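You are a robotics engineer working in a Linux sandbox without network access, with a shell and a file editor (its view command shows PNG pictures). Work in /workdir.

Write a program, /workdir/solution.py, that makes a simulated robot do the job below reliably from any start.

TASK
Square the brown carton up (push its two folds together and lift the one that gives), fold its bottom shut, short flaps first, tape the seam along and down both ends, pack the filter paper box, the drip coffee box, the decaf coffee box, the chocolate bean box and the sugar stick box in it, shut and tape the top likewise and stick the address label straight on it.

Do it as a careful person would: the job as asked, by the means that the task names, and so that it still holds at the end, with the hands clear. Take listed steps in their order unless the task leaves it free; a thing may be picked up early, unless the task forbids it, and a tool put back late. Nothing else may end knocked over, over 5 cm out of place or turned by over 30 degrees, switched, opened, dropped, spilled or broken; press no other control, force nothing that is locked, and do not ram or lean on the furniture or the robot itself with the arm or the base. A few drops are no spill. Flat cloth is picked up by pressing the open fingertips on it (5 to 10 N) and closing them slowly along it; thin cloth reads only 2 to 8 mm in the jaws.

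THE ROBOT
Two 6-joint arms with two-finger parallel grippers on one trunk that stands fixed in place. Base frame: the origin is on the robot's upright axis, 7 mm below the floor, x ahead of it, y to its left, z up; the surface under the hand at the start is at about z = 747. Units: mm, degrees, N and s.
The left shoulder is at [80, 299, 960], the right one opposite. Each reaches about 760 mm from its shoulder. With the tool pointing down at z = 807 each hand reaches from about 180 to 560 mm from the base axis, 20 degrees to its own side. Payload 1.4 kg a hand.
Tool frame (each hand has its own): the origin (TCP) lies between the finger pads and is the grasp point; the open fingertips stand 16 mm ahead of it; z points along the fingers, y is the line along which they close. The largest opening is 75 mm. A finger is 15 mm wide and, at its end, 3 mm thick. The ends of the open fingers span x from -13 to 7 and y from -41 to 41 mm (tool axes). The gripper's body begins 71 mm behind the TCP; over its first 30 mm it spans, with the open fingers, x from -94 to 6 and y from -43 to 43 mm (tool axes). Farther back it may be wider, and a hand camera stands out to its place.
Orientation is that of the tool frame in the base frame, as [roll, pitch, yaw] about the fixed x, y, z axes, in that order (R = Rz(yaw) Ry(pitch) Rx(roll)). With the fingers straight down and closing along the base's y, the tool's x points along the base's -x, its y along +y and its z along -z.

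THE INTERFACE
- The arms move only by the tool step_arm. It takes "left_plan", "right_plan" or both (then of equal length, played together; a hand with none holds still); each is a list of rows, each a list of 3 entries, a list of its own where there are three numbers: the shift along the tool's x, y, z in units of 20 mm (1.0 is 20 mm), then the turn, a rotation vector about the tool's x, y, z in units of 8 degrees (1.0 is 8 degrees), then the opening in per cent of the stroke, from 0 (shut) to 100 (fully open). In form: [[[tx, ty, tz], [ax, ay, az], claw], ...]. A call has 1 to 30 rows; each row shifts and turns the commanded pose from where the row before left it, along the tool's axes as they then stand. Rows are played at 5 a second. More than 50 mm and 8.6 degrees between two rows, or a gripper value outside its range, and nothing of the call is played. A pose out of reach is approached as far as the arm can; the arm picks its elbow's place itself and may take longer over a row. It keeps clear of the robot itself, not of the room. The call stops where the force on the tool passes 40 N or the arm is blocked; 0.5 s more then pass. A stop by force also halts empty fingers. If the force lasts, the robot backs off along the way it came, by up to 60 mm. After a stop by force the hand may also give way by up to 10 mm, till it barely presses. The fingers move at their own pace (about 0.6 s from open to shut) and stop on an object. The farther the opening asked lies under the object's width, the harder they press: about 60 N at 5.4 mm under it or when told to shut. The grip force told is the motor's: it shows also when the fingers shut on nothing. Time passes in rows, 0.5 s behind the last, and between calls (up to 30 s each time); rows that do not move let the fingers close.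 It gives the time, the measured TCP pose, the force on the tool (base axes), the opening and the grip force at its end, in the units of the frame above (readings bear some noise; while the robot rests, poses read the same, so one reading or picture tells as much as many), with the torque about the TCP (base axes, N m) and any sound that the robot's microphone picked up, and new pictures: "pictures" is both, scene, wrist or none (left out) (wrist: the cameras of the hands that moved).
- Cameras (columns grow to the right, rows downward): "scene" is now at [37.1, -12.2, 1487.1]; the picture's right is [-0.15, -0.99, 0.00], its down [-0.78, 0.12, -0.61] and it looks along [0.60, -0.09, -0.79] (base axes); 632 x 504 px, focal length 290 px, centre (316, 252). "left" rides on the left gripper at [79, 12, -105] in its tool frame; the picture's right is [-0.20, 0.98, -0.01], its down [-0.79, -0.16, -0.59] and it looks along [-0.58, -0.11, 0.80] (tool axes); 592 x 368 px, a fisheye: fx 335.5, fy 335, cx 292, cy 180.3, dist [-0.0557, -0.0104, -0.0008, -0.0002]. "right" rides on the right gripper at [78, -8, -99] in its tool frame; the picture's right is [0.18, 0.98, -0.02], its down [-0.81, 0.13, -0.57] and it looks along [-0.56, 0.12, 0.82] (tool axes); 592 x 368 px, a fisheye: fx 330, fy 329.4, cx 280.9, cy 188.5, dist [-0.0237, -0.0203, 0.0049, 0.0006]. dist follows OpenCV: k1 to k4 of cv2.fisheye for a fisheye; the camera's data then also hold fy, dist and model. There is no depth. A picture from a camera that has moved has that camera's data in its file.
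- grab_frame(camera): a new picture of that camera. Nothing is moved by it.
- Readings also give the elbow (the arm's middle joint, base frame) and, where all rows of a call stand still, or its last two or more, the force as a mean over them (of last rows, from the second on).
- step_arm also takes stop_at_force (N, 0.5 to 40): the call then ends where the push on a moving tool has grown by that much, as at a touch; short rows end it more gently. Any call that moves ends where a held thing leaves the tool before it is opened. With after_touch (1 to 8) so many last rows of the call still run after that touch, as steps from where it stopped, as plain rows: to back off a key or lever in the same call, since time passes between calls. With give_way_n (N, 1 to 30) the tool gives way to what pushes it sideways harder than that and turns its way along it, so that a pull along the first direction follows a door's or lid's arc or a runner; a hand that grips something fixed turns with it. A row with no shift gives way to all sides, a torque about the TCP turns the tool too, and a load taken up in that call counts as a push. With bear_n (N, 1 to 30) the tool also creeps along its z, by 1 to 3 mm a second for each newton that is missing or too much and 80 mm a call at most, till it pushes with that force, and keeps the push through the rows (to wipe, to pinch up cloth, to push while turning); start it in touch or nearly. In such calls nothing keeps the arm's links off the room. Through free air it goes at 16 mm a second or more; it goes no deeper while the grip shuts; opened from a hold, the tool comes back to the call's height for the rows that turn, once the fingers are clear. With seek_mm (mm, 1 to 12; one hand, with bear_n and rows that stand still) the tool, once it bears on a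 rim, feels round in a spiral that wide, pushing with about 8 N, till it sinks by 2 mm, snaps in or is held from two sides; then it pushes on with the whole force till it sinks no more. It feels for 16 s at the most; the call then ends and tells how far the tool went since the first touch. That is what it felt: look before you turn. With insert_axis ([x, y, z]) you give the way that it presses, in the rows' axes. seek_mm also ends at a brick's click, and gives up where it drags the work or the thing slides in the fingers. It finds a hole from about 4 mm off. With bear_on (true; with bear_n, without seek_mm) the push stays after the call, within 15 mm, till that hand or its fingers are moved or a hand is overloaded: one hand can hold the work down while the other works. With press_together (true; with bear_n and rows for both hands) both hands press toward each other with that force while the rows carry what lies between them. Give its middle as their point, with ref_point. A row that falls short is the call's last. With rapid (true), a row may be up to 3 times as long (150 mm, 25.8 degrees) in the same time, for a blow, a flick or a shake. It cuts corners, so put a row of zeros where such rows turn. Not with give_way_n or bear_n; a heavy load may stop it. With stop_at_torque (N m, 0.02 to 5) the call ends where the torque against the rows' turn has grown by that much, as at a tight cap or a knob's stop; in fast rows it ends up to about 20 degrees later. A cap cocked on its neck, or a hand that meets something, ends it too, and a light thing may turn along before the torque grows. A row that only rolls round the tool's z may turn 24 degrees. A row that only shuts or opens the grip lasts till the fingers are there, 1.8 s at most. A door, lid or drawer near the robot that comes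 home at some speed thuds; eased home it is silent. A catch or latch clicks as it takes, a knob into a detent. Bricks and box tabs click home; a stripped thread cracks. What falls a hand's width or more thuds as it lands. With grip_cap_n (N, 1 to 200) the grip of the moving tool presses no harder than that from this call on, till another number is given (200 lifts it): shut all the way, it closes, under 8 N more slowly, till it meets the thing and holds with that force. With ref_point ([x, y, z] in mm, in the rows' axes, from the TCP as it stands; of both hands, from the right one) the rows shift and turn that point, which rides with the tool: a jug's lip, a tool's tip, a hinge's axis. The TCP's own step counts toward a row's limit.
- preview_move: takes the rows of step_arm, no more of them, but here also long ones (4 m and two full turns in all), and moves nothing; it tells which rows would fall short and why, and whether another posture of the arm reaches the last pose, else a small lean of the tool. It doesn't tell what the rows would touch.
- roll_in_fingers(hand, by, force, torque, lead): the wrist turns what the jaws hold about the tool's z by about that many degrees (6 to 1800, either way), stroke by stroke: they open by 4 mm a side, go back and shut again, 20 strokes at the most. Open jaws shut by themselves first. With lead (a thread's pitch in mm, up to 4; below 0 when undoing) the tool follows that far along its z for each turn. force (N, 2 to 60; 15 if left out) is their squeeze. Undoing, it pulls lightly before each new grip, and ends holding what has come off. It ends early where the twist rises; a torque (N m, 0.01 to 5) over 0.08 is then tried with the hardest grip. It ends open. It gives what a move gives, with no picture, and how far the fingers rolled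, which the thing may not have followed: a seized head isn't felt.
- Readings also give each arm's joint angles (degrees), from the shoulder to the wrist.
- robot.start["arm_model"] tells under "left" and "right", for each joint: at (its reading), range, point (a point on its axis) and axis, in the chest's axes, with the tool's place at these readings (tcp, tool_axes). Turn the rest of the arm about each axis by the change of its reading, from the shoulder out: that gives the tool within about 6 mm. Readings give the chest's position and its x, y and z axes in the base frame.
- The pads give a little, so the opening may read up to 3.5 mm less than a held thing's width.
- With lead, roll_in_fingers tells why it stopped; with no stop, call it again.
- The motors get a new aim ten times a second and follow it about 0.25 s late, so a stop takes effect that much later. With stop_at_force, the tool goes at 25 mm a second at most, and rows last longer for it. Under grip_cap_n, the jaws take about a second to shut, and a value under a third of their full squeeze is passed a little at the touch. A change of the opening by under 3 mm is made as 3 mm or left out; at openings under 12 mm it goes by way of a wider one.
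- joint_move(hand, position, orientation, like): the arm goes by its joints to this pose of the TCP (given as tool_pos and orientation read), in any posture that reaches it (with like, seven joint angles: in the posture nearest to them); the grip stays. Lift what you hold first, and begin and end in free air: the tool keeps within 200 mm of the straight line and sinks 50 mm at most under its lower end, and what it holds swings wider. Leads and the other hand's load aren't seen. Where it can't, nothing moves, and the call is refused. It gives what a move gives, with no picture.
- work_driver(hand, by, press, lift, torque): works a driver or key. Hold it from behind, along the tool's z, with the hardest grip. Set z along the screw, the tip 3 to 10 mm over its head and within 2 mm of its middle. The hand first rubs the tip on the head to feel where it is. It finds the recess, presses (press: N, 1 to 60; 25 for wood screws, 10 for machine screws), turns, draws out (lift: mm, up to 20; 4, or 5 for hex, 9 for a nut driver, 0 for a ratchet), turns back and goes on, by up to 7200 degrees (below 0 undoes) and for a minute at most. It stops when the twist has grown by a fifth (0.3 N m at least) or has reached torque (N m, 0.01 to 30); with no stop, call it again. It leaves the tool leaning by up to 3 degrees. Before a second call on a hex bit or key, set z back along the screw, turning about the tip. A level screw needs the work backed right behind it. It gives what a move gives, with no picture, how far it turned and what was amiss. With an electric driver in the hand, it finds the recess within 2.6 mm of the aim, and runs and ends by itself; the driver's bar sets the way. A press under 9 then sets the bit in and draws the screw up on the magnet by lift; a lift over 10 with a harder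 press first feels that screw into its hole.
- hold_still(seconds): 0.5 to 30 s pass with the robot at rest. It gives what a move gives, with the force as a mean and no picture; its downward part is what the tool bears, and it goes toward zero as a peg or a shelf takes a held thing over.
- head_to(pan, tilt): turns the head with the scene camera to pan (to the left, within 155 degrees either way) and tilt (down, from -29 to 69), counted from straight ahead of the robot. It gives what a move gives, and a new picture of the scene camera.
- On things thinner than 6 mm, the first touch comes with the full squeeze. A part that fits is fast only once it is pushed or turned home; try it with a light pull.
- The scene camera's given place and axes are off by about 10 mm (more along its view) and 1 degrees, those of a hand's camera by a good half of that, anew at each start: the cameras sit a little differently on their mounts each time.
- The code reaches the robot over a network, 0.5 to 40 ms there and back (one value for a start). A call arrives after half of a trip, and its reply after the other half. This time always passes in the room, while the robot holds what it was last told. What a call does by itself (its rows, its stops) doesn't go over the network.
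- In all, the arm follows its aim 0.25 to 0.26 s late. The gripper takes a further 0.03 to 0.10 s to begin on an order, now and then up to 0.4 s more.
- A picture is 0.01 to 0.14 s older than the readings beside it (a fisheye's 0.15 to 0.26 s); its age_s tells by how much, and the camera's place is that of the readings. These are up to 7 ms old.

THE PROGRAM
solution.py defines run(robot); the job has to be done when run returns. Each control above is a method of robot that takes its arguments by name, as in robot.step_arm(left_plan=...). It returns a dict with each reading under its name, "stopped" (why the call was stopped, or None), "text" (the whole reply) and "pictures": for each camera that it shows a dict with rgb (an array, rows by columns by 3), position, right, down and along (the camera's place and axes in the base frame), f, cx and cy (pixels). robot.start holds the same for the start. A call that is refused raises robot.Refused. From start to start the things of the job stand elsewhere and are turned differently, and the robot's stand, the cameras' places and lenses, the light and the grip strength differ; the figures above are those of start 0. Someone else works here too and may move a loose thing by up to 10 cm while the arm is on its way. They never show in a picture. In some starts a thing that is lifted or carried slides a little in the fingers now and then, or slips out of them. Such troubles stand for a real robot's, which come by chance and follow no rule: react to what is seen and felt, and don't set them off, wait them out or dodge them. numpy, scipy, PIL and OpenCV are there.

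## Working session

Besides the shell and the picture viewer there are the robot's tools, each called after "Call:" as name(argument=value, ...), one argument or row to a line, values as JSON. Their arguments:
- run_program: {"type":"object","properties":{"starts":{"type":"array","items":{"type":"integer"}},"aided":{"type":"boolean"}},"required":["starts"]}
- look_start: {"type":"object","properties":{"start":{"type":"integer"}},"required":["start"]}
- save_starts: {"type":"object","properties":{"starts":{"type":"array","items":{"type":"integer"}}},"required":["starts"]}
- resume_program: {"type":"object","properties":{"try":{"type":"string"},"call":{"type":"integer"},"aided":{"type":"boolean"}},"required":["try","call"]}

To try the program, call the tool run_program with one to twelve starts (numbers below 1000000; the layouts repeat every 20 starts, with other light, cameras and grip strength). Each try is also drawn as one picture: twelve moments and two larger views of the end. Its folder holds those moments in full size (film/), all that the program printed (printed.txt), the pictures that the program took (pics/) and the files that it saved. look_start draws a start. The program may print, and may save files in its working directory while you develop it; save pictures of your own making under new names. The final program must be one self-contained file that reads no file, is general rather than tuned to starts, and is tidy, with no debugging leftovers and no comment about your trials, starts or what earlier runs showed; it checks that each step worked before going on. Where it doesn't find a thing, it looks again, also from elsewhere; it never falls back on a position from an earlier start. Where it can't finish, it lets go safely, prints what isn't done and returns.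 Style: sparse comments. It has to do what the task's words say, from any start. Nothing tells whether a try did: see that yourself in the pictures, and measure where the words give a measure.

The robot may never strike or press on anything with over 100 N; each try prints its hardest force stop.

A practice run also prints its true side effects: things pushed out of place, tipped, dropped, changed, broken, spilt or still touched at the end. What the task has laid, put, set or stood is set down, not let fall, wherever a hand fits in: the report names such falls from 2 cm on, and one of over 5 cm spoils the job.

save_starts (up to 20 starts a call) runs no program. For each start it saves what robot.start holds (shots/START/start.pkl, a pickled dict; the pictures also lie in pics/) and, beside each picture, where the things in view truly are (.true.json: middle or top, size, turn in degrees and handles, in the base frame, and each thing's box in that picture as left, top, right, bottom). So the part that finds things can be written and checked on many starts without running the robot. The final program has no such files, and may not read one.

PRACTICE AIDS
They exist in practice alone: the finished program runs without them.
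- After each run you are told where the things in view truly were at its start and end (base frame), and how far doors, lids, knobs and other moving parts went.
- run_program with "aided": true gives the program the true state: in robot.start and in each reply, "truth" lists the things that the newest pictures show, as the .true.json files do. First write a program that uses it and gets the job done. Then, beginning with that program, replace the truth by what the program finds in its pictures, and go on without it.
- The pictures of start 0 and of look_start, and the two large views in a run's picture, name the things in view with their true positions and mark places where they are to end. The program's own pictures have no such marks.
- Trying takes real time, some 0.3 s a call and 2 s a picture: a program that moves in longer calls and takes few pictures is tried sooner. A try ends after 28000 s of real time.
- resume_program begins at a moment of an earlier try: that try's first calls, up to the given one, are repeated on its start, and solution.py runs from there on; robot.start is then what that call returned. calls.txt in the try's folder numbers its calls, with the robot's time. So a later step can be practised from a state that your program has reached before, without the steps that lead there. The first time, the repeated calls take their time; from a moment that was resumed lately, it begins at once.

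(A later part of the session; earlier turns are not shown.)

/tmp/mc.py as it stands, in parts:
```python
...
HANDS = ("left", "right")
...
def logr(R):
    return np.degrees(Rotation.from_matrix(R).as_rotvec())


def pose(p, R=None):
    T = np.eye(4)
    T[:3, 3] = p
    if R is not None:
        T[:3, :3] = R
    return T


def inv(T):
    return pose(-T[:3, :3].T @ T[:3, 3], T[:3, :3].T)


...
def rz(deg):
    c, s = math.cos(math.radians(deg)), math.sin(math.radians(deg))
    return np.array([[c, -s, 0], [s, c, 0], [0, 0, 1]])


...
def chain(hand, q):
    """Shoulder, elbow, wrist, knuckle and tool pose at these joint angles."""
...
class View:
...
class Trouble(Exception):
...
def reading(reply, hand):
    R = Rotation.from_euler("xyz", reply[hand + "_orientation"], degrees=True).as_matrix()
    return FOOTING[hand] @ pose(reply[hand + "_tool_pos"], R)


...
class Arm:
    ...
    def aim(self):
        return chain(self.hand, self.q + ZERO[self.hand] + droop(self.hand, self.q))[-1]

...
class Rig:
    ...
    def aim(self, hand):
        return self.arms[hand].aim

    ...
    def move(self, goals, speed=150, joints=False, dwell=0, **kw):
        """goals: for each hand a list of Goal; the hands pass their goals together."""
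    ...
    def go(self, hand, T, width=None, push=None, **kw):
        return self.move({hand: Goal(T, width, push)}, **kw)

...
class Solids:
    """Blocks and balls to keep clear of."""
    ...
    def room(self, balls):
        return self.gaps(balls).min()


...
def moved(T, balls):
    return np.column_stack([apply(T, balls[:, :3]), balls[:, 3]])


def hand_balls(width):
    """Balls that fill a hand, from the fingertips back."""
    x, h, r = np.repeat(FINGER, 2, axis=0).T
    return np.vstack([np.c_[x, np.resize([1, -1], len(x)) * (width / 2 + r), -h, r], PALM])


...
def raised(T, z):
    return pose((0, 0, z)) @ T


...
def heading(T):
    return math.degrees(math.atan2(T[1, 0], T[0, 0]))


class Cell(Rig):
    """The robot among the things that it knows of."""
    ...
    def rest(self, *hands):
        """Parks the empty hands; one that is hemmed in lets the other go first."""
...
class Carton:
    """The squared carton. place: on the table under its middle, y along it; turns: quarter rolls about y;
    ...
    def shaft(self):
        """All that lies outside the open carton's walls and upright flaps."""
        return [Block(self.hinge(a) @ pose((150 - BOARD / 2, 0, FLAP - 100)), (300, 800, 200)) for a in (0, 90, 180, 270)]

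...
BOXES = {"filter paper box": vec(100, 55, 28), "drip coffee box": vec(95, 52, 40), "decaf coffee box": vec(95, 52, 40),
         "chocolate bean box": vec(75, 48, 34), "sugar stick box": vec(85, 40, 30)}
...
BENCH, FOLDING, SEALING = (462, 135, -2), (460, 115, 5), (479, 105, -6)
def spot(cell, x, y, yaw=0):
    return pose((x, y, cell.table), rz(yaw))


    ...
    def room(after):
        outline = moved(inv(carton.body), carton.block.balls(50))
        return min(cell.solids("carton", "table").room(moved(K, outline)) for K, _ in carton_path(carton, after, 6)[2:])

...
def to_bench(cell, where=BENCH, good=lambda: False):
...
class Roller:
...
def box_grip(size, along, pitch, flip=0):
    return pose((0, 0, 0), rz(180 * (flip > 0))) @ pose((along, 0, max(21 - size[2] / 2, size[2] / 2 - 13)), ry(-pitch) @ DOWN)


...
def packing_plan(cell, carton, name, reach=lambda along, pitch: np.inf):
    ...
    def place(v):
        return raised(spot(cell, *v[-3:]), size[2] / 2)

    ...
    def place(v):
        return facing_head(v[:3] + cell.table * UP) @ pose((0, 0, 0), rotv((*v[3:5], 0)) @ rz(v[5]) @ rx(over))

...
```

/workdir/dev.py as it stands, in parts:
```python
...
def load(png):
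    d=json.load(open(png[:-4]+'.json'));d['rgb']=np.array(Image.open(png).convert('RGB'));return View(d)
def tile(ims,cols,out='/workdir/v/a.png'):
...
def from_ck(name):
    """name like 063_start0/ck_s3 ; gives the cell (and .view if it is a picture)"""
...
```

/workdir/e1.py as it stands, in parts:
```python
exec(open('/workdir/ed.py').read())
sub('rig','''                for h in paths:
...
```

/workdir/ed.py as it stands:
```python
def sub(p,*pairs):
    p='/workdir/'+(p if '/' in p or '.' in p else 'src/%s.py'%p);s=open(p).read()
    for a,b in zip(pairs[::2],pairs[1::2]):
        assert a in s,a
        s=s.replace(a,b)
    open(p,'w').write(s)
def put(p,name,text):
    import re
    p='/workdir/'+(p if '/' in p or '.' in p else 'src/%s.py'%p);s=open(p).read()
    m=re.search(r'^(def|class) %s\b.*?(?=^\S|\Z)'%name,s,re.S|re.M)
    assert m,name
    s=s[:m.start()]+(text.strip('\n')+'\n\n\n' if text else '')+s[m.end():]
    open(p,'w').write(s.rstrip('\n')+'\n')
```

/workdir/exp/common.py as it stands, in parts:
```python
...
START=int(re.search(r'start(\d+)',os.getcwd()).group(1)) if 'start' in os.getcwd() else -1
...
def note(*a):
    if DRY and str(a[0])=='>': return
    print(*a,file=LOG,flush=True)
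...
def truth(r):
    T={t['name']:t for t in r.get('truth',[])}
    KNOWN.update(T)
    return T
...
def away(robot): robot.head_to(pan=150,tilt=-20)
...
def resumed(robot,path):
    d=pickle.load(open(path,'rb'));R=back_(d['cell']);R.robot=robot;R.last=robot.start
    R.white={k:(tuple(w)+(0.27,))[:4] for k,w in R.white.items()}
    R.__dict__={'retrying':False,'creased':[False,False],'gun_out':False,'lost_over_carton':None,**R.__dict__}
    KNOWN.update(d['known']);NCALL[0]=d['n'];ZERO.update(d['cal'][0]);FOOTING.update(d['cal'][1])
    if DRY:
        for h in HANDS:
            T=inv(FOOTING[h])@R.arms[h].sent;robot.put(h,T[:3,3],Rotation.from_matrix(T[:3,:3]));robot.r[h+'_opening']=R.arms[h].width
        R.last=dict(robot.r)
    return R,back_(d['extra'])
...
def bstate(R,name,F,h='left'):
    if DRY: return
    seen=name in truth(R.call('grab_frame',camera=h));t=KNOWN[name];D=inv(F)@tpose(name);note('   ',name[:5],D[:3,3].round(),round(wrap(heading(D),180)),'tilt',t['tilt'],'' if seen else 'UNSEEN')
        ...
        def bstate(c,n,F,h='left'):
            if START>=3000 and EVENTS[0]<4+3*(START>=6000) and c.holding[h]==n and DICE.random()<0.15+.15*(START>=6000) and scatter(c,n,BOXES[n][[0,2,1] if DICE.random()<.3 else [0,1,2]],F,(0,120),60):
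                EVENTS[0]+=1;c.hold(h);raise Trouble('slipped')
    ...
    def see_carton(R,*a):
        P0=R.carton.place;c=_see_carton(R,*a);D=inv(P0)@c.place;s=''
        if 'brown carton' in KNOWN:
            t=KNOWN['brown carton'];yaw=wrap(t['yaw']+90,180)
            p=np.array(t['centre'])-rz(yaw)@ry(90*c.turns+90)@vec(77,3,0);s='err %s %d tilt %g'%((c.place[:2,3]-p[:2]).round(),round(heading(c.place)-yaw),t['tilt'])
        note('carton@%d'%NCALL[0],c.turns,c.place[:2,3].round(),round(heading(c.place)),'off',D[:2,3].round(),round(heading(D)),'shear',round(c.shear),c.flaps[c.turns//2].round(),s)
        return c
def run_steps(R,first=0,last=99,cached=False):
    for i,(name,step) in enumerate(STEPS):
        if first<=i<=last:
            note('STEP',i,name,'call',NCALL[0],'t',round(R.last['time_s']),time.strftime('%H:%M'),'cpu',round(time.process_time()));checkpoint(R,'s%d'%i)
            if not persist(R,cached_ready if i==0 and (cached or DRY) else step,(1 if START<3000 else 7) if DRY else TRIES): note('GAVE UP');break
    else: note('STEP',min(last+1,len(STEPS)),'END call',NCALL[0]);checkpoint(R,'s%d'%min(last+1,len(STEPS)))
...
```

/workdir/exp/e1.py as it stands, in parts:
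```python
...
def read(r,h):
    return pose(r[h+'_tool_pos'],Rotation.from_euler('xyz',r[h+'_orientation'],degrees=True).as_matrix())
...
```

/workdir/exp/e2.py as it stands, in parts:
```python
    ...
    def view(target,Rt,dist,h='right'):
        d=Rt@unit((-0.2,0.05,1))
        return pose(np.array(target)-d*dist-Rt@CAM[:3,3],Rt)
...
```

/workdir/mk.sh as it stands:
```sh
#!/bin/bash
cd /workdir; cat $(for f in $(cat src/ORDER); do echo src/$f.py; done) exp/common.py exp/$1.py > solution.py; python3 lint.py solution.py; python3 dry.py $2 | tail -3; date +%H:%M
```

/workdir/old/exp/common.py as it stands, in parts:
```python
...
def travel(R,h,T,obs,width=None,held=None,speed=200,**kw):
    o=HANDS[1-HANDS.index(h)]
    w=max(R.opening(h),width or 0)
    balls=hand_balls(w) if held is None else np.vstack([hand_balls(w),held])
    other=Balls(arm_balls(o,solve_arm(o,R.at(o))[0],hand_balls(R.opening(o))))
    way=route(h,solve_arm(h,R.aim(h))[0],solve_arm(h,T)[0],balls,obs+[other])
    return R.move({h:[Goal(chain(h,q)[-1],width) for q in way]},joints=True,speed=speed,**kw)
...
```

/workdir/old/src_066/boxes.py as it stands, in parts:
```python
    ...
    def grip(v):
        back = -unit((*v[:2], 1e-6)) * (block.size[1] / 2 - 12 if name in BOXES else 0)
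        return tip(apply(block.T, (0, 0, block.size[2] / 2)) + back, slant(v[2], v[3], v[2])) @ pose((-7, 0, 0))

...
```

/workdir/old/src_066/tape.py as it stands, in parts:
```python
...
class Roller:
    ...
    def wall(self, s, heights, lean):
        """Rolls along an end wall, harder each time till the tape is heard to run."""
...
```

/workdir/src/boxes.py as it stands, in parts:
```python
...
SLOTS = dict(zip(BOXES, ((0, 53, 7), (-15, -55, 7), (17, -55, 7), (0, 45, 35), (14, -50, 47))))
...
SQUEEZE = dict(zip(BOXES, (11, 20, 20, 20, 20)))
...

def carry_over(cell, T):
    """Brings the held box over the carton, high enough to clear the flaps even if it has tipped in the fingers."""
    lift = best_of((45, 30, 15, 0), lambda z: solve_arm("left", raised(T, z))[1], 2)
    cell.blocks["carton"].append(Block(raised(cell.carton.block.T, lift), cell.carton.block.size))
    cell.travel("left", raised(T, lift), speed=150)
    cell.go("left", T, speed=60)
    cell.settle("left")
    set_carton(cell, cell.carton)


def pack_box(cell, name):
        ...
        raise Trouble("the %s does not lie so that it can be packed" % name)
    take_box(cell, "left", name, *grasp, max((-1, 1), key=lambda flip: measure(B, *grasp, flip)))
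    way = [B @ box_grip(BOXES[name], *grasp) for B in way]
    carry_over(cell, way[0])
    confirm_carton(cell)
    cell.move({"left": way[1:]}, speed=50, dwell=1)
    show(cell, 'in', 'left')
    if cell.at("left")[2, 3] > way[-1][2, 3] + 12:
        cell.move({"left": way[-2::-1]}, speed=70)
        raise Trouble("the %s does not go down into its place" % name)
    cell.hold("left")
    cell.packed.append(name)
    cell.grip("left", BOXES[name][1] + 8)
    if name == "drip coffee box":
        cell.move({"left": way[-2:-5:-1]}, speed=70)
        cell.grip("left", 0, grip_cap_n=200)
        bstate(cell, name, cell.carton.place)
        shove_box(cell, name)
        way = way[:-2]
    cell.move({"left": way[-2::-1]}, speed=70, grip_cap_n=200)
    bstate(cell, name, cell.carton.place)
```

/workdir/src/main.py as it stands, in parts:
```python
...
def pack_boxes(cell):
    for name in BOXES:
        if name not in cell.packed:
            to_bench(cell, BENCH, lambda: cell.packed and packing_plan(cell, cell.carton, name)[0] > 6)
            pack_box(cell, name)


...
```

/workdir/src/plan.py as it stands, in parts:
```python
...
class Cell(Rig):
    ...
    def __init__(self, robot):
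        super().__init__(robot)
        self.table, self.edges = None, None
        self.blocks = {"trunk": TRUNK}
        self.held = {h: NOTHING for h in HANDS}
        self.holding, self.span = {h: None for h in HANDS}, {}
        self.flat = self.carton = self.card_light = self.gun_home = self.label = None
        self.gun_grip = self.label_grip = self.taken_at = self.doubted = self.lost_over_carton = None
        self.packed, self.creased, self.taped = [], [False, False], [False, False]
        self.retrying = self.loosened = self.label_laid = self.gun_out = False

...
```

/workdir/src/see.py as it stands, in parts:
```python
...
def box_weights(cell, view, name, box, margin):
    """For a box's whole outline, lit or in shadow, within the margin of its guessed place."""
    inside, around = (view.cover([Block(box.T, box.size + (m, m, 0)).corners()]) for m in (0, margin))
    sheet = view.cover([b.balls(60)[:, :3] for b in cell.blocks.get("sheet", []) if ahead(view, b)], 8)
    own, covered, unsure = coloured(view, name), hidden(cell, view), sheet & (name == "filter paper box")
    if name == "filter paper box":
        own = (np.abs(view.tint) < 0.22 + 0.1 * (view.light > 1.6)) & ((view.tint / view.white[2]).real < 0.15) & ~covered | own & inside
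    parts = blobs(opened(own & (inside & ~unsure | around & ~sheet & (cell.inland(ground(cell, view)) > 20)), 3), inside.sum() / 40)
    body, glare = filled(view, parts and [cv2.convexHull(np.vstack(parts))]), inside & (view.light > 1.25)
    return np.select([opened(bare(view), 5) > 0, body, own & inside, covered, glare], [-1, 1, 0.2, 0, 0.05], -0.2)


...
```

View /workdir/v/a.png

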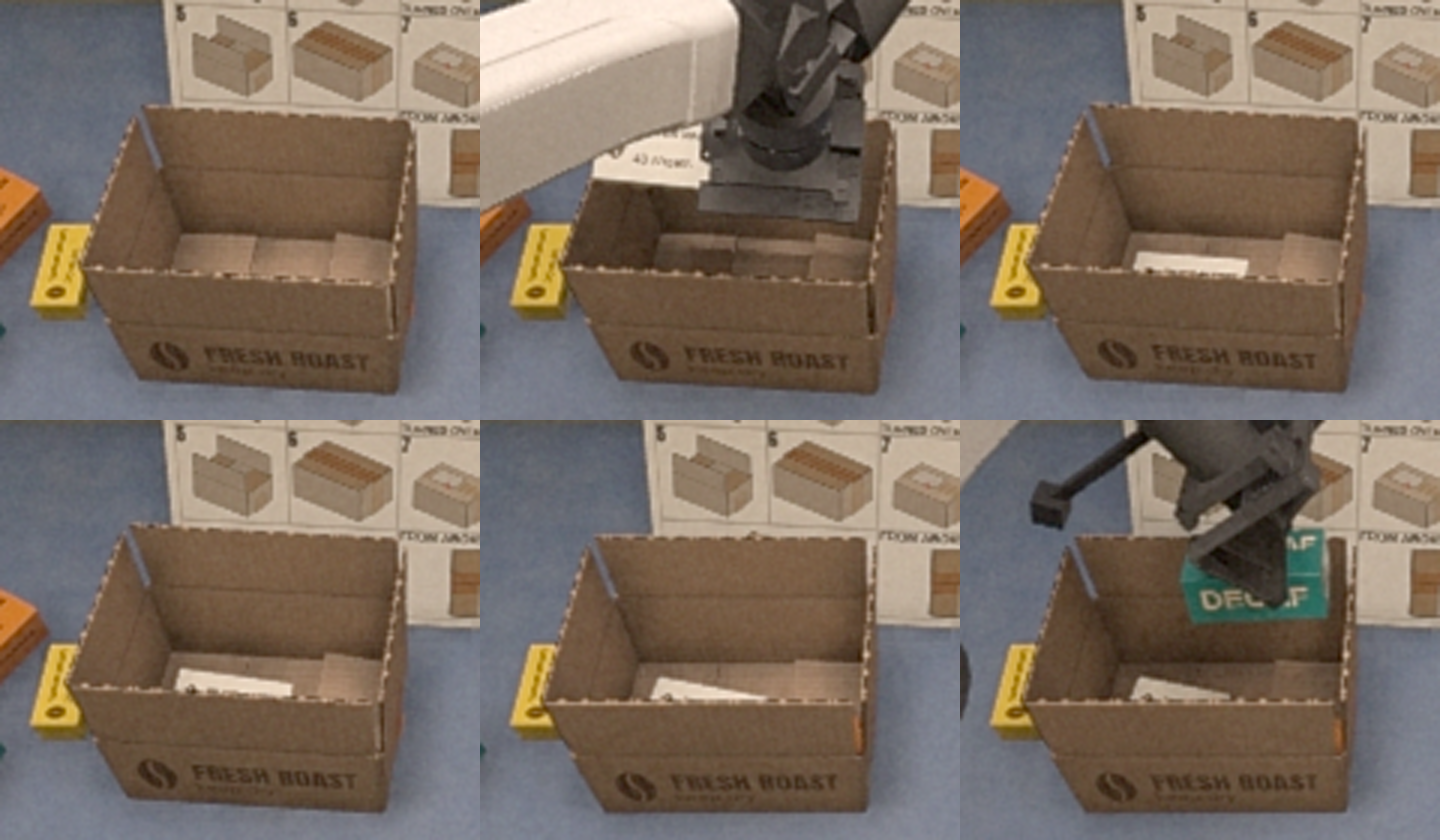

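Call:
save_starts(
  starts=[858],
)

```text
shots/858: start.pkl, pics/000_scene.true.json, pics/000_right.true.json, pics/000_left.true.json
```

```bash
cd /workdir && cat > /tmp/a.py <<'E'
exec(open('/workdir/dev.py').read())
M={}
for d in glob.glob('shots/*'):
    s=pickle.load(open(d+'/start.pkl','rb'));M[int(d[6:])]={h:inv(reading(s,h))@View(s['pictures'][h]).T for h in HANDS}
for h in HANDS:
    A=np.array([np.r_[m[h][:3,3],logr(m[h][:3,:3]@M[0][h][:3,:3].T)] for m in M.values()]);print(h,np.percentile(A,[0,5,50,95,100],axis=0).round(1))
m=M[858]['left'];print(m[:3,3],logr(m[:3,:3]@M[0]['left'][:3,:3].T))
v=load('runs/105_start858/pics/580_left.png');print((v.T@inv(m)).round(2))
E
python3 /tmp/a.py; sed -n 578,600p runs/105_start858/calls.txt | tr '\n' ';'
```

```text
left [[  75.1    0.7 -105.7   -5.9   -6.3  -12.7]
 [  76.2    2.  -105.3   -3.2   -5.4  -11. ]
 [  81.7    7.7 -102.7    1.3   -0.9   -6.5]
 [  86.4   13.6  -99.7    5.8    3.3   -1.8]
 [  88.    14.   -99.     7.     3.7    0. ]]
right [[  74.9  -14.5 -104.5   -5.7   -8.    -1.7]
 [  77.1  -13.8 -104.    -3.8   -7.5   -0.4]
 [  82.2   -7.6 -101.2    0.8   -2.9    4.3]
 [  86.2   -1.9  -98.4    4.8    1.5    9.5]
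 [  88.4   -1.5  -97.7    7.9    2.3   10.7]]
[ 79.96   8.27 -99.87] [ 0.77 -1.21 -3.15]
[[  0.04   1.     0.02 254.56]
 [  0.99  -0.04   0.12 321.77]
 [  0.12   0.01  -0.99 810.9 ]
 [  0.     0.     0.     1.  ]]
578 1197.9 s step_arm;579 1202.5 s step_arm;580 1206.6 s step_arm;581 1208.8 s step_arm;582 1210.1 s step_arm;583 1211.5 s step_arm;584 1214.8 s step_arm;585 1215.5 s joint_move;586 1215.6 s grab_frame;587 1218.2 s grab_frame;588 1222.9 s step_arm;589 1222.9 s grab_frame;590 1226.9 s step_arm;591 1227.6 s joint_move;592 1235.8 s step_arm;593 1236.5 s step_arm;594 1237.3 s step_arm;595 1238.0 s step_arm;596 1238.0 s grab_frame;597 1239.8 s step_arm;598 1241.9 s step_arm;599 1243.4 s step_arm;600 1248.0 s step_arm;
```

```bash
cd /workdir && cat > /tmp/a.py <<'E'
exec(open('/workdir/dev.py').read())
out=pickle.load(open('/tmp/held.pkl','rb'));ims=[]
def crop(rgb): a=rgb[160:300,170:330];return cv2.resize((255*(a/255.)**.7).astype(np.uint8),None,fx=2.5,fy=2.5,interpolation=cv2.INTER_CUBIC)
ims.append(crop(load('runs/105_start858/pics/589_scene.png').rgb))
for f in out:
    d=pickle.load(open('runs/'+f+'.pkl','rb'))
    if d['cell'][2]['holding']['left'][0]=='f' and len(ims)<6:
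        c=from_ck(f);ims.append(crop(c.view.rgb));print(f,c.carton.place[:2,3],heading(c.carton.place),(inv(c.carton.place)@chain('left',c.view.hands['left'][0])[-1])[:3,2:].T.round(2).tolist())
tile(ims,3)
for dx,dy,yaw in ((0,0,0),(0,-6,3),(-5,5,3),(5,0,-3)):
    k=Carton(spot(c,*BENCH)@pose((dx,dy,0),rz(yaw)),3);val,g,way=packing_plan(c,k,'filter paper box');S=Solids(k.shaft()[1:2]),Solids(k.shaft()[3:4])
    print(val,g,[[round(s.room(moved(B@box_grip(BOXES['filter paper box'],*g),hand_balls(59)))) for B in way] for s in S])
E
python3 /tmp/a.py
```

```text
091_start107/ck_v465 [464.5 132.8] -3.5749726138160587 [[0.48, 0.17, -0.86], [-3.42, 7.37, 224.55]]
091_start125/ck_v495 [461.4 131.5] -3.857144667832045 [[0.48, 0.14, -0.87], [-3.78, 5.75, 225.02]]
091_start126/ck_v461 [464.  132.5] -1.7389512141669177 [[0.41, 0.14, -0.9], [-2.94, 4.57, 226.05]]
091_start131/ck_v460 [461.7 132.4] -3.344508218658312 [[0.27, 0.15, -0.95], [-1.99, 6.03, 226.82]]
091_start133/ck_v461 [455.1 131. ] -0.990569391740216 [[0.12, 0.12, -0.99], [-0.93, 12.98, 227.35]]
6.736093566455209 [39.  -8.6] [[101, 97, 97, 70, 43, 17, 3, 3], [74, 53, 31, 9, 11, 9, 13, 13]]
5.749941859941138 [39.  -8.2] [[95, 92, 92, 68, 40, 14, 2, 2], [67, 46, 26, 14, 15, 12, 14, 14]]
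6.014831832264795 [39.  -8.3] [[96, 93, 93, 68, 40, 15, 2, 2], [68, 46, 26, 14, 14, 11, 13, 13]]
7.43063923175022 [ 36.8 -10. ] [[100, 94, 94, 72, 44, 18, 4, 4], [82, 54, 27, 10, 11, 10, 13, 13]]
```

View /workdir/v/a.png

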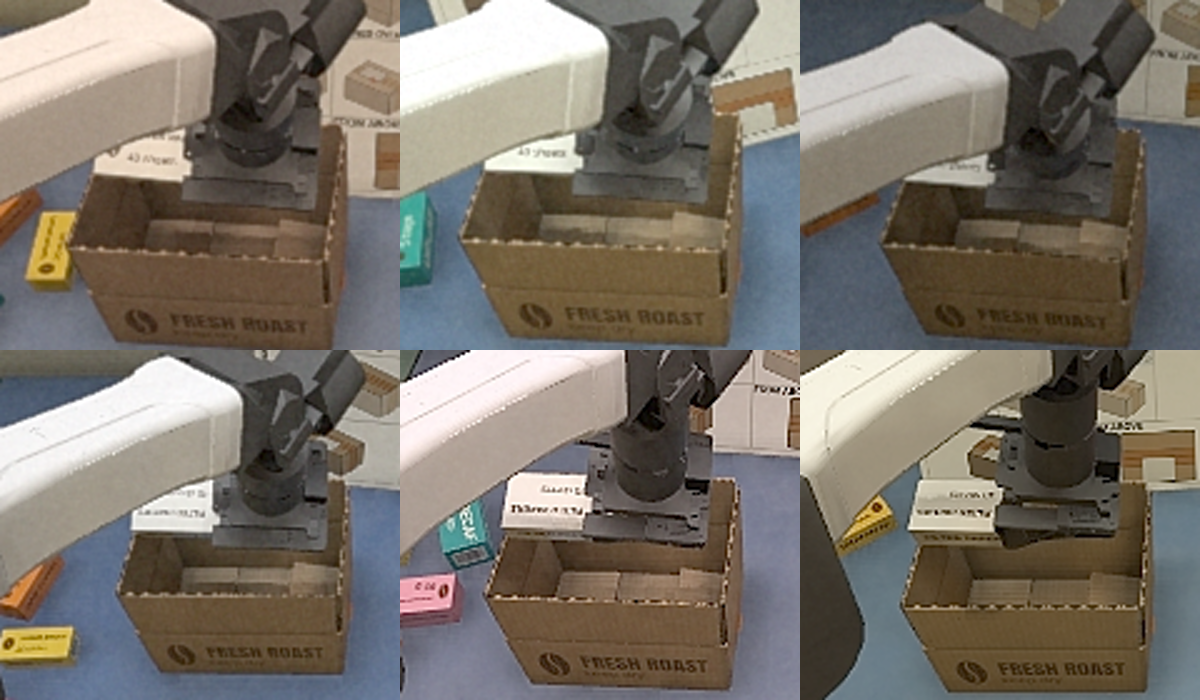

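```bash
cd /workdir && diff -rq src old/src_105; cat > /tmp/e.py <<'E'
exec(open('/workdir/ed.py').read())
sub('boxes','''def carry_over(cell, T):
''','''def reseat_box(cell, name):
    """Takes the first box up again and sets it down nearer to the left wall."""
    _, grasp, way = packing_plan(cell, cell.carton, name)
    way, width = [B @ box_grip(BOXES[name], *grasp) for B in way], BOXES[name][1]
    aside = [pose(-s * cell.carton.place[:3, 1]) @ T for s, T in zip((0, 0, 0, 0, 3, 6, 12, 12), way)]
    cell.travel("left", way[0], width + 16)
    cell.move({"left": aside}, speed=50, dwell=1)
    cell.grip("left", 0, grip_cap_n=SQUEEZE[name])
    cell.move({"left": [raised(aside[-1], 7), raised(way[-1], 7), way[-1]]}, speed=30, dwell=1)
    cell.grip("left", width + 8)
    cell.move({"left": way[-2::-1]}, speed=70, grip_cap_n=200)
    bstate(cell, name, cell.carton.place)


def tidy_carton(cell):
    """Makes more room on the carton's floor for the next box."""
    if len(cell.packed) in (1, 2):
        to_bench(cell)
        (reseat_box, shove_box)[len(cell.packed) - 1](cell, cell.packed[-1])
    cell.crowded = False


def carry_over(cell, T):
''','''        cell.move({"left": way[-2::-1]}, speed=70)
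        raise Trouble("the %s does not go down''','''        cell.move({"left": way[-2::-1]}, speed=70)
        cell.crowded = True
        raise Trouble("the %s does not go down''','''    cell.move({"left": way[-2::-1]}, speed=70, grip_cap_n=200)
    bstate(cell, name, cell.carton.place)
''','''    cell.move({"left": way[-2::-1]}, speed=70, grip_cap_n=200)
    bstate(cell, name, cell.carton.place)
''') if 0 else None
s=open('/workdir/src/boxes.py').read()
new='''def reseat_box(cell, name):
    """Takes the first box up again and sets it down nearer to the left wall."""
    _, grasp, way = packing_plan(cell, cell.carton, name)
    way, width = [B @ box_grip(BOXES[name], *grasp) for B in way], BOXES[name][1]
    aside = [pose(-s * cell.carton.place[:3, 1]) @ T for s, T in zip((0, 0, 0, 0, 3, 6, 12, 12), way)]
    cell.travel("left", way[0], width + 16)
    cell.move({"left": aside}, speed=50, dwell=1)
    cell.grip("left", 0, grip_cap_n=SQUEEZE[name])
    cell.move({"left": [raised(aside[-1], 7), raised(way[-1], 7), way[-1]]}, speed=30, dwell=1)
    cell.grip("left", width + 8)
    cell.move({"left": way[-2::-1]}, speed=70, grip_cap_n=200)
    bstate(cell, name, cell.carton.place)


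def tidy_carton(cell):
    """Makes more room on the carton's floor for the next box."""
    if len(cell.packed) in (1, 2):
        to_bench(cell)
        remedy = reseat_box if len(cell.packed) == 1 else shove_box
        remedy(cell, cell.packed[-1])
    cell.crowded = False


'''
if 'def reseat_box' not in s:
    s=s.replace('def carry_over(cell, T):',new+'def carry_over(cell, T):')
    s=s.replace('''speed=70)
        raise Trouble("the %s does not go down''','''speed=70)
        cell.crowded = True
        raise Trouble("the %s does not go down''')
    s=s.rstrip('\n')+'''
    if name == "filter paper box":
        before = cell.carton.place
        cell.rest()
        cell.crowded = (inv(before) @ see_carton(cell).place)[1, 3] > 5
'''
    open('/workdir/src/boxes.py','w').write(s)
    sub('main','''        if name not in cell.packed:
            to_bench(''','''        if name not in cell.packed:
            if cell.crowded:
                tidy_carton(cell)
            to_bench(''')
    sub('plan','self.retrying = self.loosened =','self.retrying = self.crowded = self.loosened =')
E
python3 /tmp/e.py; sed -i "s/{'retrying':False,/{'crowded':False,'retrying':False,/" exp/common.py; diff -r src old/src_105 | grep -c '^[<>]'
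cat > exp/xcrowd.py <<'E'
_pack,_shove=pack_box,shove_box
SK=[START%2]
def pack_box(R,n):
    F='filter paper box'
    if n==F and not START%2: SLOTS[F]=(0,38,7)
    try: _pack(R,n)
    finally: SLOTS[F]=(0,53,7)
    if n==F and START%2: R.crowded=True
def shove_box(R,n):
    if SK[0]:
        SK[0]=0;R.go('left',raised(R.aim('left'),40));return note('skip shove')
    _shove(R,n)
def run(robot):
    R=Cell(robot);truth(robot.start)
    try: run_steps(R,0,7)
    except Exception: note('CRASH',traceback.format_exc()[-900:])
    away(robot)
E
./mk.sh xcrowd 19; ./mk.sh xcrowd 2; grep -E "TROUBLE|skip" /tmp/dry_start19/log.txt /tmp/dry_start2/log.txt
```

```text
32
STEP 8 END call 291
STEP 8 END call 291
dry ok
03:37
STEP 8 END call 293
STEP 8 END call 293
dry ok
03:38
/tmp/dry_start19/log.txt:skip shove
```

Call:
run_program(
  starts=[802,819],
  aided=true,
)

```text
start 802: the program ran to its end; ended at 1145 s after 594 calls; force stops 0; side effects: none; picture: runs/107_start802/film.png
truly, at the start (base frame, mm): brown carton middle [474.0, 69.0, 744.0], turned -86.0 degrees; filter paper box middle [576.0, 374.0, 756.0], turned -96.0 degrees; brown carton inside top [429.0, 66.0, 821.0], turned -86.0 degrees; drip coffee box middle [398.0, 393.0, 762.0], turned 10.0 degrees; decaf coffee box middle [638.0, 207.0, 762.0], turned 67.0 degrees; chocolate bean box middle [309.0, 209.0, 759.0], turned 112.0 degrees; sugar stick box middle [455.0, 257.0, 757.0], turned 112.0 degrees; address label middle [472.0, -417.0, 817.0], turned -86.0 degrees; brown carton back bottom flap middle [394.0, -86.0, 753.0], turned to 0.0 degrees (shut 90.0, open 0.0); brown carton front bottom flap middle [385.0, 63.0, 744.0], turned to 0.0 degrees (shut 90.0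, open 0.0); brown carton left bottom flap middle [387.0, 98.0, 751.0], turned to 0.0 degrees (shut 90.0, open 0.0); brown carton back wall middle [483.0, -81.0, 753.0], turned to 178.0 degrees (shut 90.0, open 0.0); brown carton left wall middle [471.0, 104.0, 751.0], turned to 2.0 degrees (shut 90.0, open 0.0); brown carton left top flap middle [556.0, 109.0, 751.0], turned to 0.0 degrees (shut 90.0, open 0.0); brown carton back top flap middle [571.0, -76.0, 753.0], turned to 0.0 degrees (shut 90.0, open 0.0); brown carton front top flap middle [562.0, 74.0, 744.0], turned to 0.0 degrees (shut 90.0, open 0.0)
truly, at the end (base frame, mm): brown carton middle [534.0, 125.0, 795.0], turned -92.0 degrees; filter paper box middle [459.0, 184.0, 764.0], turned -89.0 degrees; brown carton inside top [457.0, 128.0, 750.0], turned -92.0 degrees; drip coffee box middle [406.0, 74.0, 770.0], turned -92.0 degrees; decaf coffee box middle [470.0, 70.0, 770.0], turned -92.0 degrees; chocolate bean box middle [460.0, 172.0, 795.0], turned 88.0 degrees; sugar stick box middle [468.0, 80.0, 805.0], turned -92.0 degrees; address label middle [472.0, -417.0, 817.0], turned -86.0 degrees; label feeder middle [504.0, -415.0, 780.0], turned -86.0 degrees; brown carton back top flap middle [382.0, 138.0, 884.0], turned to 1.2 degrees (shut 90.0, open 0.0); brown carton back wall middle [381.0, 138.0, 795.0], turned to 87.6 degrees (shut 90.0, open 0.0); roast sample tin middle [489.0, -756.0, 773.0], turned -86.0 degrees
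truly, parts that move: brown carton back bottom flap turns from 90 (shut) to 0 (open) degrees: 0 at the start, -1.5 to 90.8 on the way, 90.3 at the end; brown carton front bottom flap turns from 90 (shut) to 0 (open) degrees: 0 at the start, -5.5 to 90.7 on the way, 90.3 at the end; brown carton left bottom flap turns from 90 (shut) to 0 (open) degrees: 0 at the start, 0 to 164.8 on the way, 90 at the end; brown carton back wall turns from 90 (shut) to 0 (open) degrees: 178 at the start, 45 to 178 on the way, 87.6 at the end; brown carton left wall turns from 90 (shut) to 0 (open) degrees: 2 at the start, 2 to 135 on the way, 92.4 at the end; brown carton left top flap turns from 90 (shut) to 0 (open) degrees: 0 at the start, 0 to 0.3 on the way, 0.3 at the end; brown carton back top flap turns from 90 (shut) to 0 (open) degrees: 0 at the start, 0 to 1.2 on the way, 1.2 at the end; brown carton front top flap turns from 90 (shut) to 0 (open) degrees: 0 at the start, -0.3 to 2.2 on the way, -0.2 at the end
Trouble: the drip coffee box does not go down into its place.

start 819: the program ran to its end; ended at 1490 s after 774 calls; force stops 0; side effects: none; picture: runs/107_start819/film.png
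truly, at the start (base frame, mm): brown carton middle [453.0, 51.0, 752.0], turned -79.0 degrees; filter paper box middle [604.0, 338.0, 764.0], turned 106.0 degrees; brown carton inside top [409.0, 42.0, 828.0], turned -79.0 degrees; drip coffee box middle [490.0, 414.0, 770.0], turned -164.0 degrees; decaf coffee box middle [624.0, 152.0, 770.0], turned 144.0 degrees; chocolate bean box middle [452.0, 256.0, 767.0], turned 63.0 degrees; sugar stick box middle [346.0, 280.0, 765.0], turned 2.0 degrees; address label middle [488.0, -471.0, 825.0], turned -81.0 degrees; brown carton left bottom flap middle [363.0, 69.0, 758.0], turned to 0.0 degrees (shut 90.0, open 0.0); brown carton left wall middle [447.0, 85.0, 758.0], turned to 2.0 degrees (shut 90.0, open 0.0); brown carton front bottom flap middle [366.0, 34.0, 752.0], turned to 0.0 degrees (shut 90.0, open 0.0); label feeder middle [520.0, -465.0, 787.0], turned -81.0 degrees; brown carton left top flap middle [530.0, 101.0, 758.0], turned to 0.0 degrees (shut 90.0, open 0.0); red tape gun middle [504.0, -285.0, 779.0], turned 36.0 degrees; brown carton right bottom flap middle [404.0, -147.0, 754.0], turned to -0.0 degrees (shut 90.0, open 0.0); brown carton back bottom flap middle [394.0, -113.0, 761.0], turned to 0.0 degrees (shut 90.0, open 0.0)
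truly, at the end (base frame, mm): brown carton middle [639.0, -63.0, 802.0], turned -78.0 degrees; brown carton inside top [564.0, -80.0, 758.0], turned -78.0 degrees; address label middle [488.0, -471.0, 825.0], turned -81.0 degrees; label feeder middle [520.0, -465.0, 787.0], turned -81.0 degrees; red tape gun middle [507.0, -287.0, 779.0], turned 39.0 degrees
truly, parts that move: brown carton left bottom flap turns from 90 (shut) to 0 (open) degrees: 0 at the start, 0 to 165.7 on the way, 89.7 at the end; brown carton left wall turns from 90 (shut) to 0 (open) degrees: 2 at the start, 2 to 135 on the way, 92.3 at the end; brown carton front bottom flap turns from 90 (shut) to 0 (open) degrees: 0 at the start, -5 to 90.6 on the way, 90 at the end; brown carton left top flap turns from 90 (shut) to 0 (open) degrees: 0 at the start, 0 to 11.9 on the way, 1.4 at the end; brown carton right bottom flap turns from 90 (shut) to 0 (open) degrees: -0 at the start, -0 to 168.6 on the way, 89.7 at the end; brown carton back bottom flap turns from 90 (shut) to 0 (open) degrees: 0 at the start, -1.4 to 90.6 on the way, 90 at the end; brown carton back wall turns from 90 (shut) to 0 (open) degrees: 178 at the start, 45 to 178 on the way, 87.7 at the end; brown carton front top flap turns from 90 (shut) to 0 (open) degrees: 0 at the start, -0.7 to 2 on the way, -0.6 at the end
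Trouble: the decaf coffee box does not go down into its place.
Trouble: the decaf coffee box does not go down into its place.
Trouble: the decaf coffee box does not go down into its place.
Trouble: the decaf coffee box does not go down into its place.
Trouble: the left hand cannot get at the carton's end.
```

```bash
cd /workdir; for d in $(ls -d runs/*_start802 runs/*_start819 | sort | tail -2); do echo $d; sed -n '/STEP 7/,$p' $d/log.txt | grep -v -E "err |edge|hover|close" | cut -c1-90; done
```

```text
runs/107_start802
STEP 7 pack the boxes call 416 t 785 03:56 cpu 100
pack filter paper box 11 [22.9 -8.7] 6
shift filter paper box left 0 12 [14.  2.  0. -1.] [335. 288.  72.]
    filte [ 0.  1. -2.] 0 tilt 0 
    filte [-2.  1. -3.] -1 tilt 0 
pack filter paper box 11 [39.  -3.2] 11
    filte [-0. -1. -2.] 1 tilt 1 
in t=852 l[459 130 778] e[0 -1 1] F[0 1 1] o54  C[538 128 795] y-92 t90 bbf=90 bw=88 fbf=9
    filte [-1. 36. 21.] 88 tilt 6 
pack drip coffee box 8 [12.3 39.1] 8
    drip  [ 2. -0. -3.] 0 tilt 1 
in t=897 l[447 61 801] e[5 -3 22] F[-1 4 8] o51  C[538 127 795] y-92 t90 bbf=90 bw=88 fbf=
TROUBLE the drip coffee box does not go down into its place pack_boxes:2899 pack_box:3138 
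    filte [-2. 54. 20.] -87 tilt 1 
pack drip coffee box 9 [14.9 41.1] 9
    drip  [ 1. -0. -2.] 0 tilt 2 
in t=973 l[442 59 783] e[2 -2 5] F[0 0 0] o51  C[536 126 795] y-92 t90 bbf=90 bw=88 fbf=90
    drip  [-16. -58.  25.] 89 tilt 0 
down t=992 l[482 80 784] e[-1 -1 0] F[-1 0 0] o0 r[366 69 813] e[1 0 0] F[0 0 1] o0  C[536
    drip  [-15. -58.  25.] 89 tilt 0 
shoved t=995 l[439 82 780] e[1 -1 0] F[6 -1 0] o0 r[367 68 811] e[2 -1 -2] F[-2 -1 0] o0  
    drip  [-48. -58.  25.] -89 tilt 0 
    drip  [-48. -58.  25.] -89 tilt 0 
pack decaf coffee box 8 [13.2 39.5] 8
    decaf [ 3. -1. -4.] 1 tilt 1 
in t=1048 l[472 61 780] e[0 -1 2] F[0 0 0] o51  C[536 126 795] y-92 t90 bbf=90 bw=88 fbf=9
    decaf [ 15. -60.  25.] -89 tilt 0 
pack chocolate bean box 9 [  9.6 -16.6] 9
    choco [ 1. -1. -5.] 0 tilt 1 
in t=1088 l[458 165 805] e[0 0 2] F[0 -1 0] o48  C[534 125 795] y-92 t90 bbf=90 bw=88 fbf=
    choco [ 1. 43. 50.] -89 tilt 0 
pack sugar stick box 11 [11.3 40.1] 11
    sugar [-1. -0. -3.] 2 tilt 0 
in t=1130 l[469 68 814] e[2 1 1] F[0 0 0] o39  C[534 125 795] y-92 t90 bbf=90 bw=88 fbf=90
    sugar [ 14. -48.  60.] -89 tilt 0 
STEP 8 END call 593
runs/107_start819
STEP 7 pack the boxes call 457 t 835 03:57 cpu 115
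pack filter paper box 6 [39.  -7.9] 6
    filte [ 3. -0.  0.] -1 tilt 0 
in t=869 l[459 145 784] e[0 0 3] F[0 0 1] o54  C[537 126 802] y-93 t90 bbf=90 bw=88 fbf=90
    filte [ 0. 51. 23.] 90 tilt 2 
    filte [ 1. 65. 22.] -89 tilt 1 
pack drip coffee box 9 [14.3 40.5] 9
    drip  [ 2. -1. -0.] 1 tilt 2 
in t=944 l[442 66 789] e[2 -1 5] F[1 0 0] o51  C[537 130 802] y-93 t90 bbf=90 bw=88 fbf=90
    drip  [-14. -59.  28.] 90 tilt 0 
skip shove
    drip  [-14. -59.  28.] 90 tilt 0 
pack decaf coffee box 8 [12.1 38.7] 8
    decaf [-1. -1. -2.] -1 tilt 1 
in t=994 l[474 61 820] e[4 -6 36] F[-1 3 10] o51  C[537 127 802] y-93 t90 bbf=90 bw=88 fbf
TROUBLE the decaf coffee box does not go down into its place pack_boxes:2899 pack_box:3138
down t=1041 l[495 81 849] e[11 -3 60] F[-2 8 24] o69 r[364 78 817] e[0 -2 -2] F[-2 -1 1] o
    drip  [   7. -235.   27.] 68 tilt 0 
shoved t=1043 l[477 72 846] e[37 -14 62] F[5 5 18] o68 r[369 80 820] e[5 -1 1] F[0 -1 0] o
    drip  [   2. -241.   28.] 68 tilt 0 
  tight 27 tidy_carton:2599 shove_box:3144 shove_box:2571
shoved t=1044 l[466 74 845] e[27 -12 60] F[4 7 21] o68 r[375 77 824] e[12 -3 4] F[0 0 0] o
    drip  [   1. -242.   29.] 68 tilt 2 
  tight 19 tidy_carton:2599 shove_box:3144 shove_box:2571
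shoved t=1045 l[454 77 844] e[14 -9 59] F[3 7 20] o69 r[382 76 829] e[19 -5 9] F[-1 -2 0] 
    drip  [  -1. -243.   32.] 68 tilt 4 
  tight 33 tidy_carton:2599 shove_box:3144 shove_box:2575
  fist left 18 [20.  9. 87.]
  fist right 18 [  20.    9. -120.]
moved t=1088 l[455 266 839] e[2 2 -5] F[-1 7 0] o0 r[444 9 846] e[0 2 2] F[-2 -9 1] o0  C[
>let go t=1091 l[454 287 843] e[0 1 -1] F[-1 -2 1] o0 r[443 -16 841] e[0 -1 -3] F[1 0 -2] 
pack decaf coffee box 8 [11.7 38.9] 8
    decaf [-1. -1. -0.] 0 tilt 1 
in t=1131 l[476 63 819] e[2 -5 35] F[-1 4 12] o51  C[542 127 802] y-93 t90 bbf=90 bw=88 fb
TROUBLE the decaf coffee box does not go down into its place pack_boxes:2899 pack_box:3138
down t=1177 l[498 79 849] e[10 -3 60] F[-2 7 22] o69 r[372 69 817] e[1 -1 -1] F[-1 -2 1] o
    drip  [   8. -236.   27.] 68 tilt 0 
shoved t=1180 l[480 73 847] e[36 -12 62] F[5 5 17] o68 r[377 66 818] e[5 -4 0] F[0 0 0] o0
    drip  [   5. -241.   28.] 68 tilt 1 
  tight 27 tidy_carton:2599 shove_box:3144 shove_box:2571
shoved t=1181 l[469 74 846] e[24 -10 61] F[4 7 19] o68 r[383 64 822] e[11 -6 4] F[-1 -1 0]
    drip  [   3. -242.   30.] 69 tilt 3 
  tight 19 tidy_carton:2599 shove_box:3144 shove_box:2571
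shoved t=1182 l[456 78 843] e[12 -6 58] F[3 7 20] o69 r[390 62 825] e[18 -8 7] F[0 -1 1] o
    drip  [   1. -242.   33.] 69 tilt 5 
  fist left 18 [20.  9. 87.]
  fist right 18 [  20.    8. -119.]
moved t=1225 l[453 265 841] e[0 2 -3] F[-1 6 1] o0 r[443 9 843] e[-1 2 0] F[-2 -9 2] o0  C
>let go t=1228 l[454 287 844] e[0 2 0] F[-2 -3 0] o0 r[443 -15 844] e[0 0 0] F[1 0 -1] o0 
pack decaf coffee box 8 [11.7 38.9] 8
    decaf [ 3. -1.  1.] 0 tilt 2 
in t=1270 l[476 61 818] e[4 -7 34] F[-1 3 13] o51  C[538 127 802] y-91 t90 bbf=90 bw=88 fb
TROUBLE the decaf coffee box does not go down into its place pack_boxes:2899 pack_box:3138
down t=1316 l[493 78 849] e[9 -3 60] F[-2 8 24] o69 r[369 65 817] e[1 -2 -1] F[-1 -1 0] o0
    drip  [  10. -236.   27.] 68 tilt 0 
shoved t=1318 l[475 69 846] e[36 -13 61] F[5 5 18] o68 r[373 63 818] e[5 -3 0] F[-2 0 0] o
    drip  [   7. -242.   27.] 68 tilt 0 
  tight 27 tidy_carton:2599 shove_box:3144 shove_box:2571
shoved t=1320 l[466 71 845] e[26 -11 60] F[3 6 20] o69 r[380 60 821] e[11 -6 3] F[-1 -1 0]
    drip  [   6. -242.   29.] 68 tilt 2 
  tight 19 tidy_carton:2599 shove_box:3144 shove_box:2571
shoved t=1321 l[455 75 843] e[15 -8 58] F[4 7 21] o69 r[388 59 827] e[20 -8 9] F[-1 0 -1] 
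    drip  [   5. -242.   32.] 68 tilt 4 
pack decaf coffee box 6 [10.7 41.1] 6
    decaf [-2. -1. -1.] 0 tilt 1 
in t=1378 l[467 -148 823] e[2 -8 37] F[2 1 9] o51  C[ 552 -100  802] y-110 t90 bbf=90 bw=8
TROUBLE the decaf coffee box does not go down into its place pack_boxes:2899 pack_box:3138
  fist left 18 [20.  9. 89.]
  fist right 18 [  20.    8. -119.]
moved t=1421 l[454 265 843] e[1 2 -1] F[-1 6 0] o0 r[442 9 844] e[-2 2 1] F[-1 -9 0] o0  C
>let go t=1424 l[453 287 843] e[-1 1 -1] F[-1 -3 2] o0 r[444 -16 843] e[1 -1 0] F[0 1 -1] 
down t=1458 l[484 84 790] e[-2 -4 1] F[1 0 0] o0 r[371 70 817] e[1 -1 -1] F[-1 -1 1] o0  C
    drip  [ 109. -269.   27.] -79 tilt 0 
shoved t=1460 l[419 91 781] e[-23 3 -4] F[1 0 1] o0 r[376 68 818] e[6 -3 0] F[0 -1 0] o0  
    drip  [ 109. -269.   27.] -79 tilt 0 
  fist left -222 [ 58.  13. -97.]
TROUBLE the left hand cannot get at the carton's end pack_boxes:2898 to_bench:1615 move_ca
GAVE UP
```

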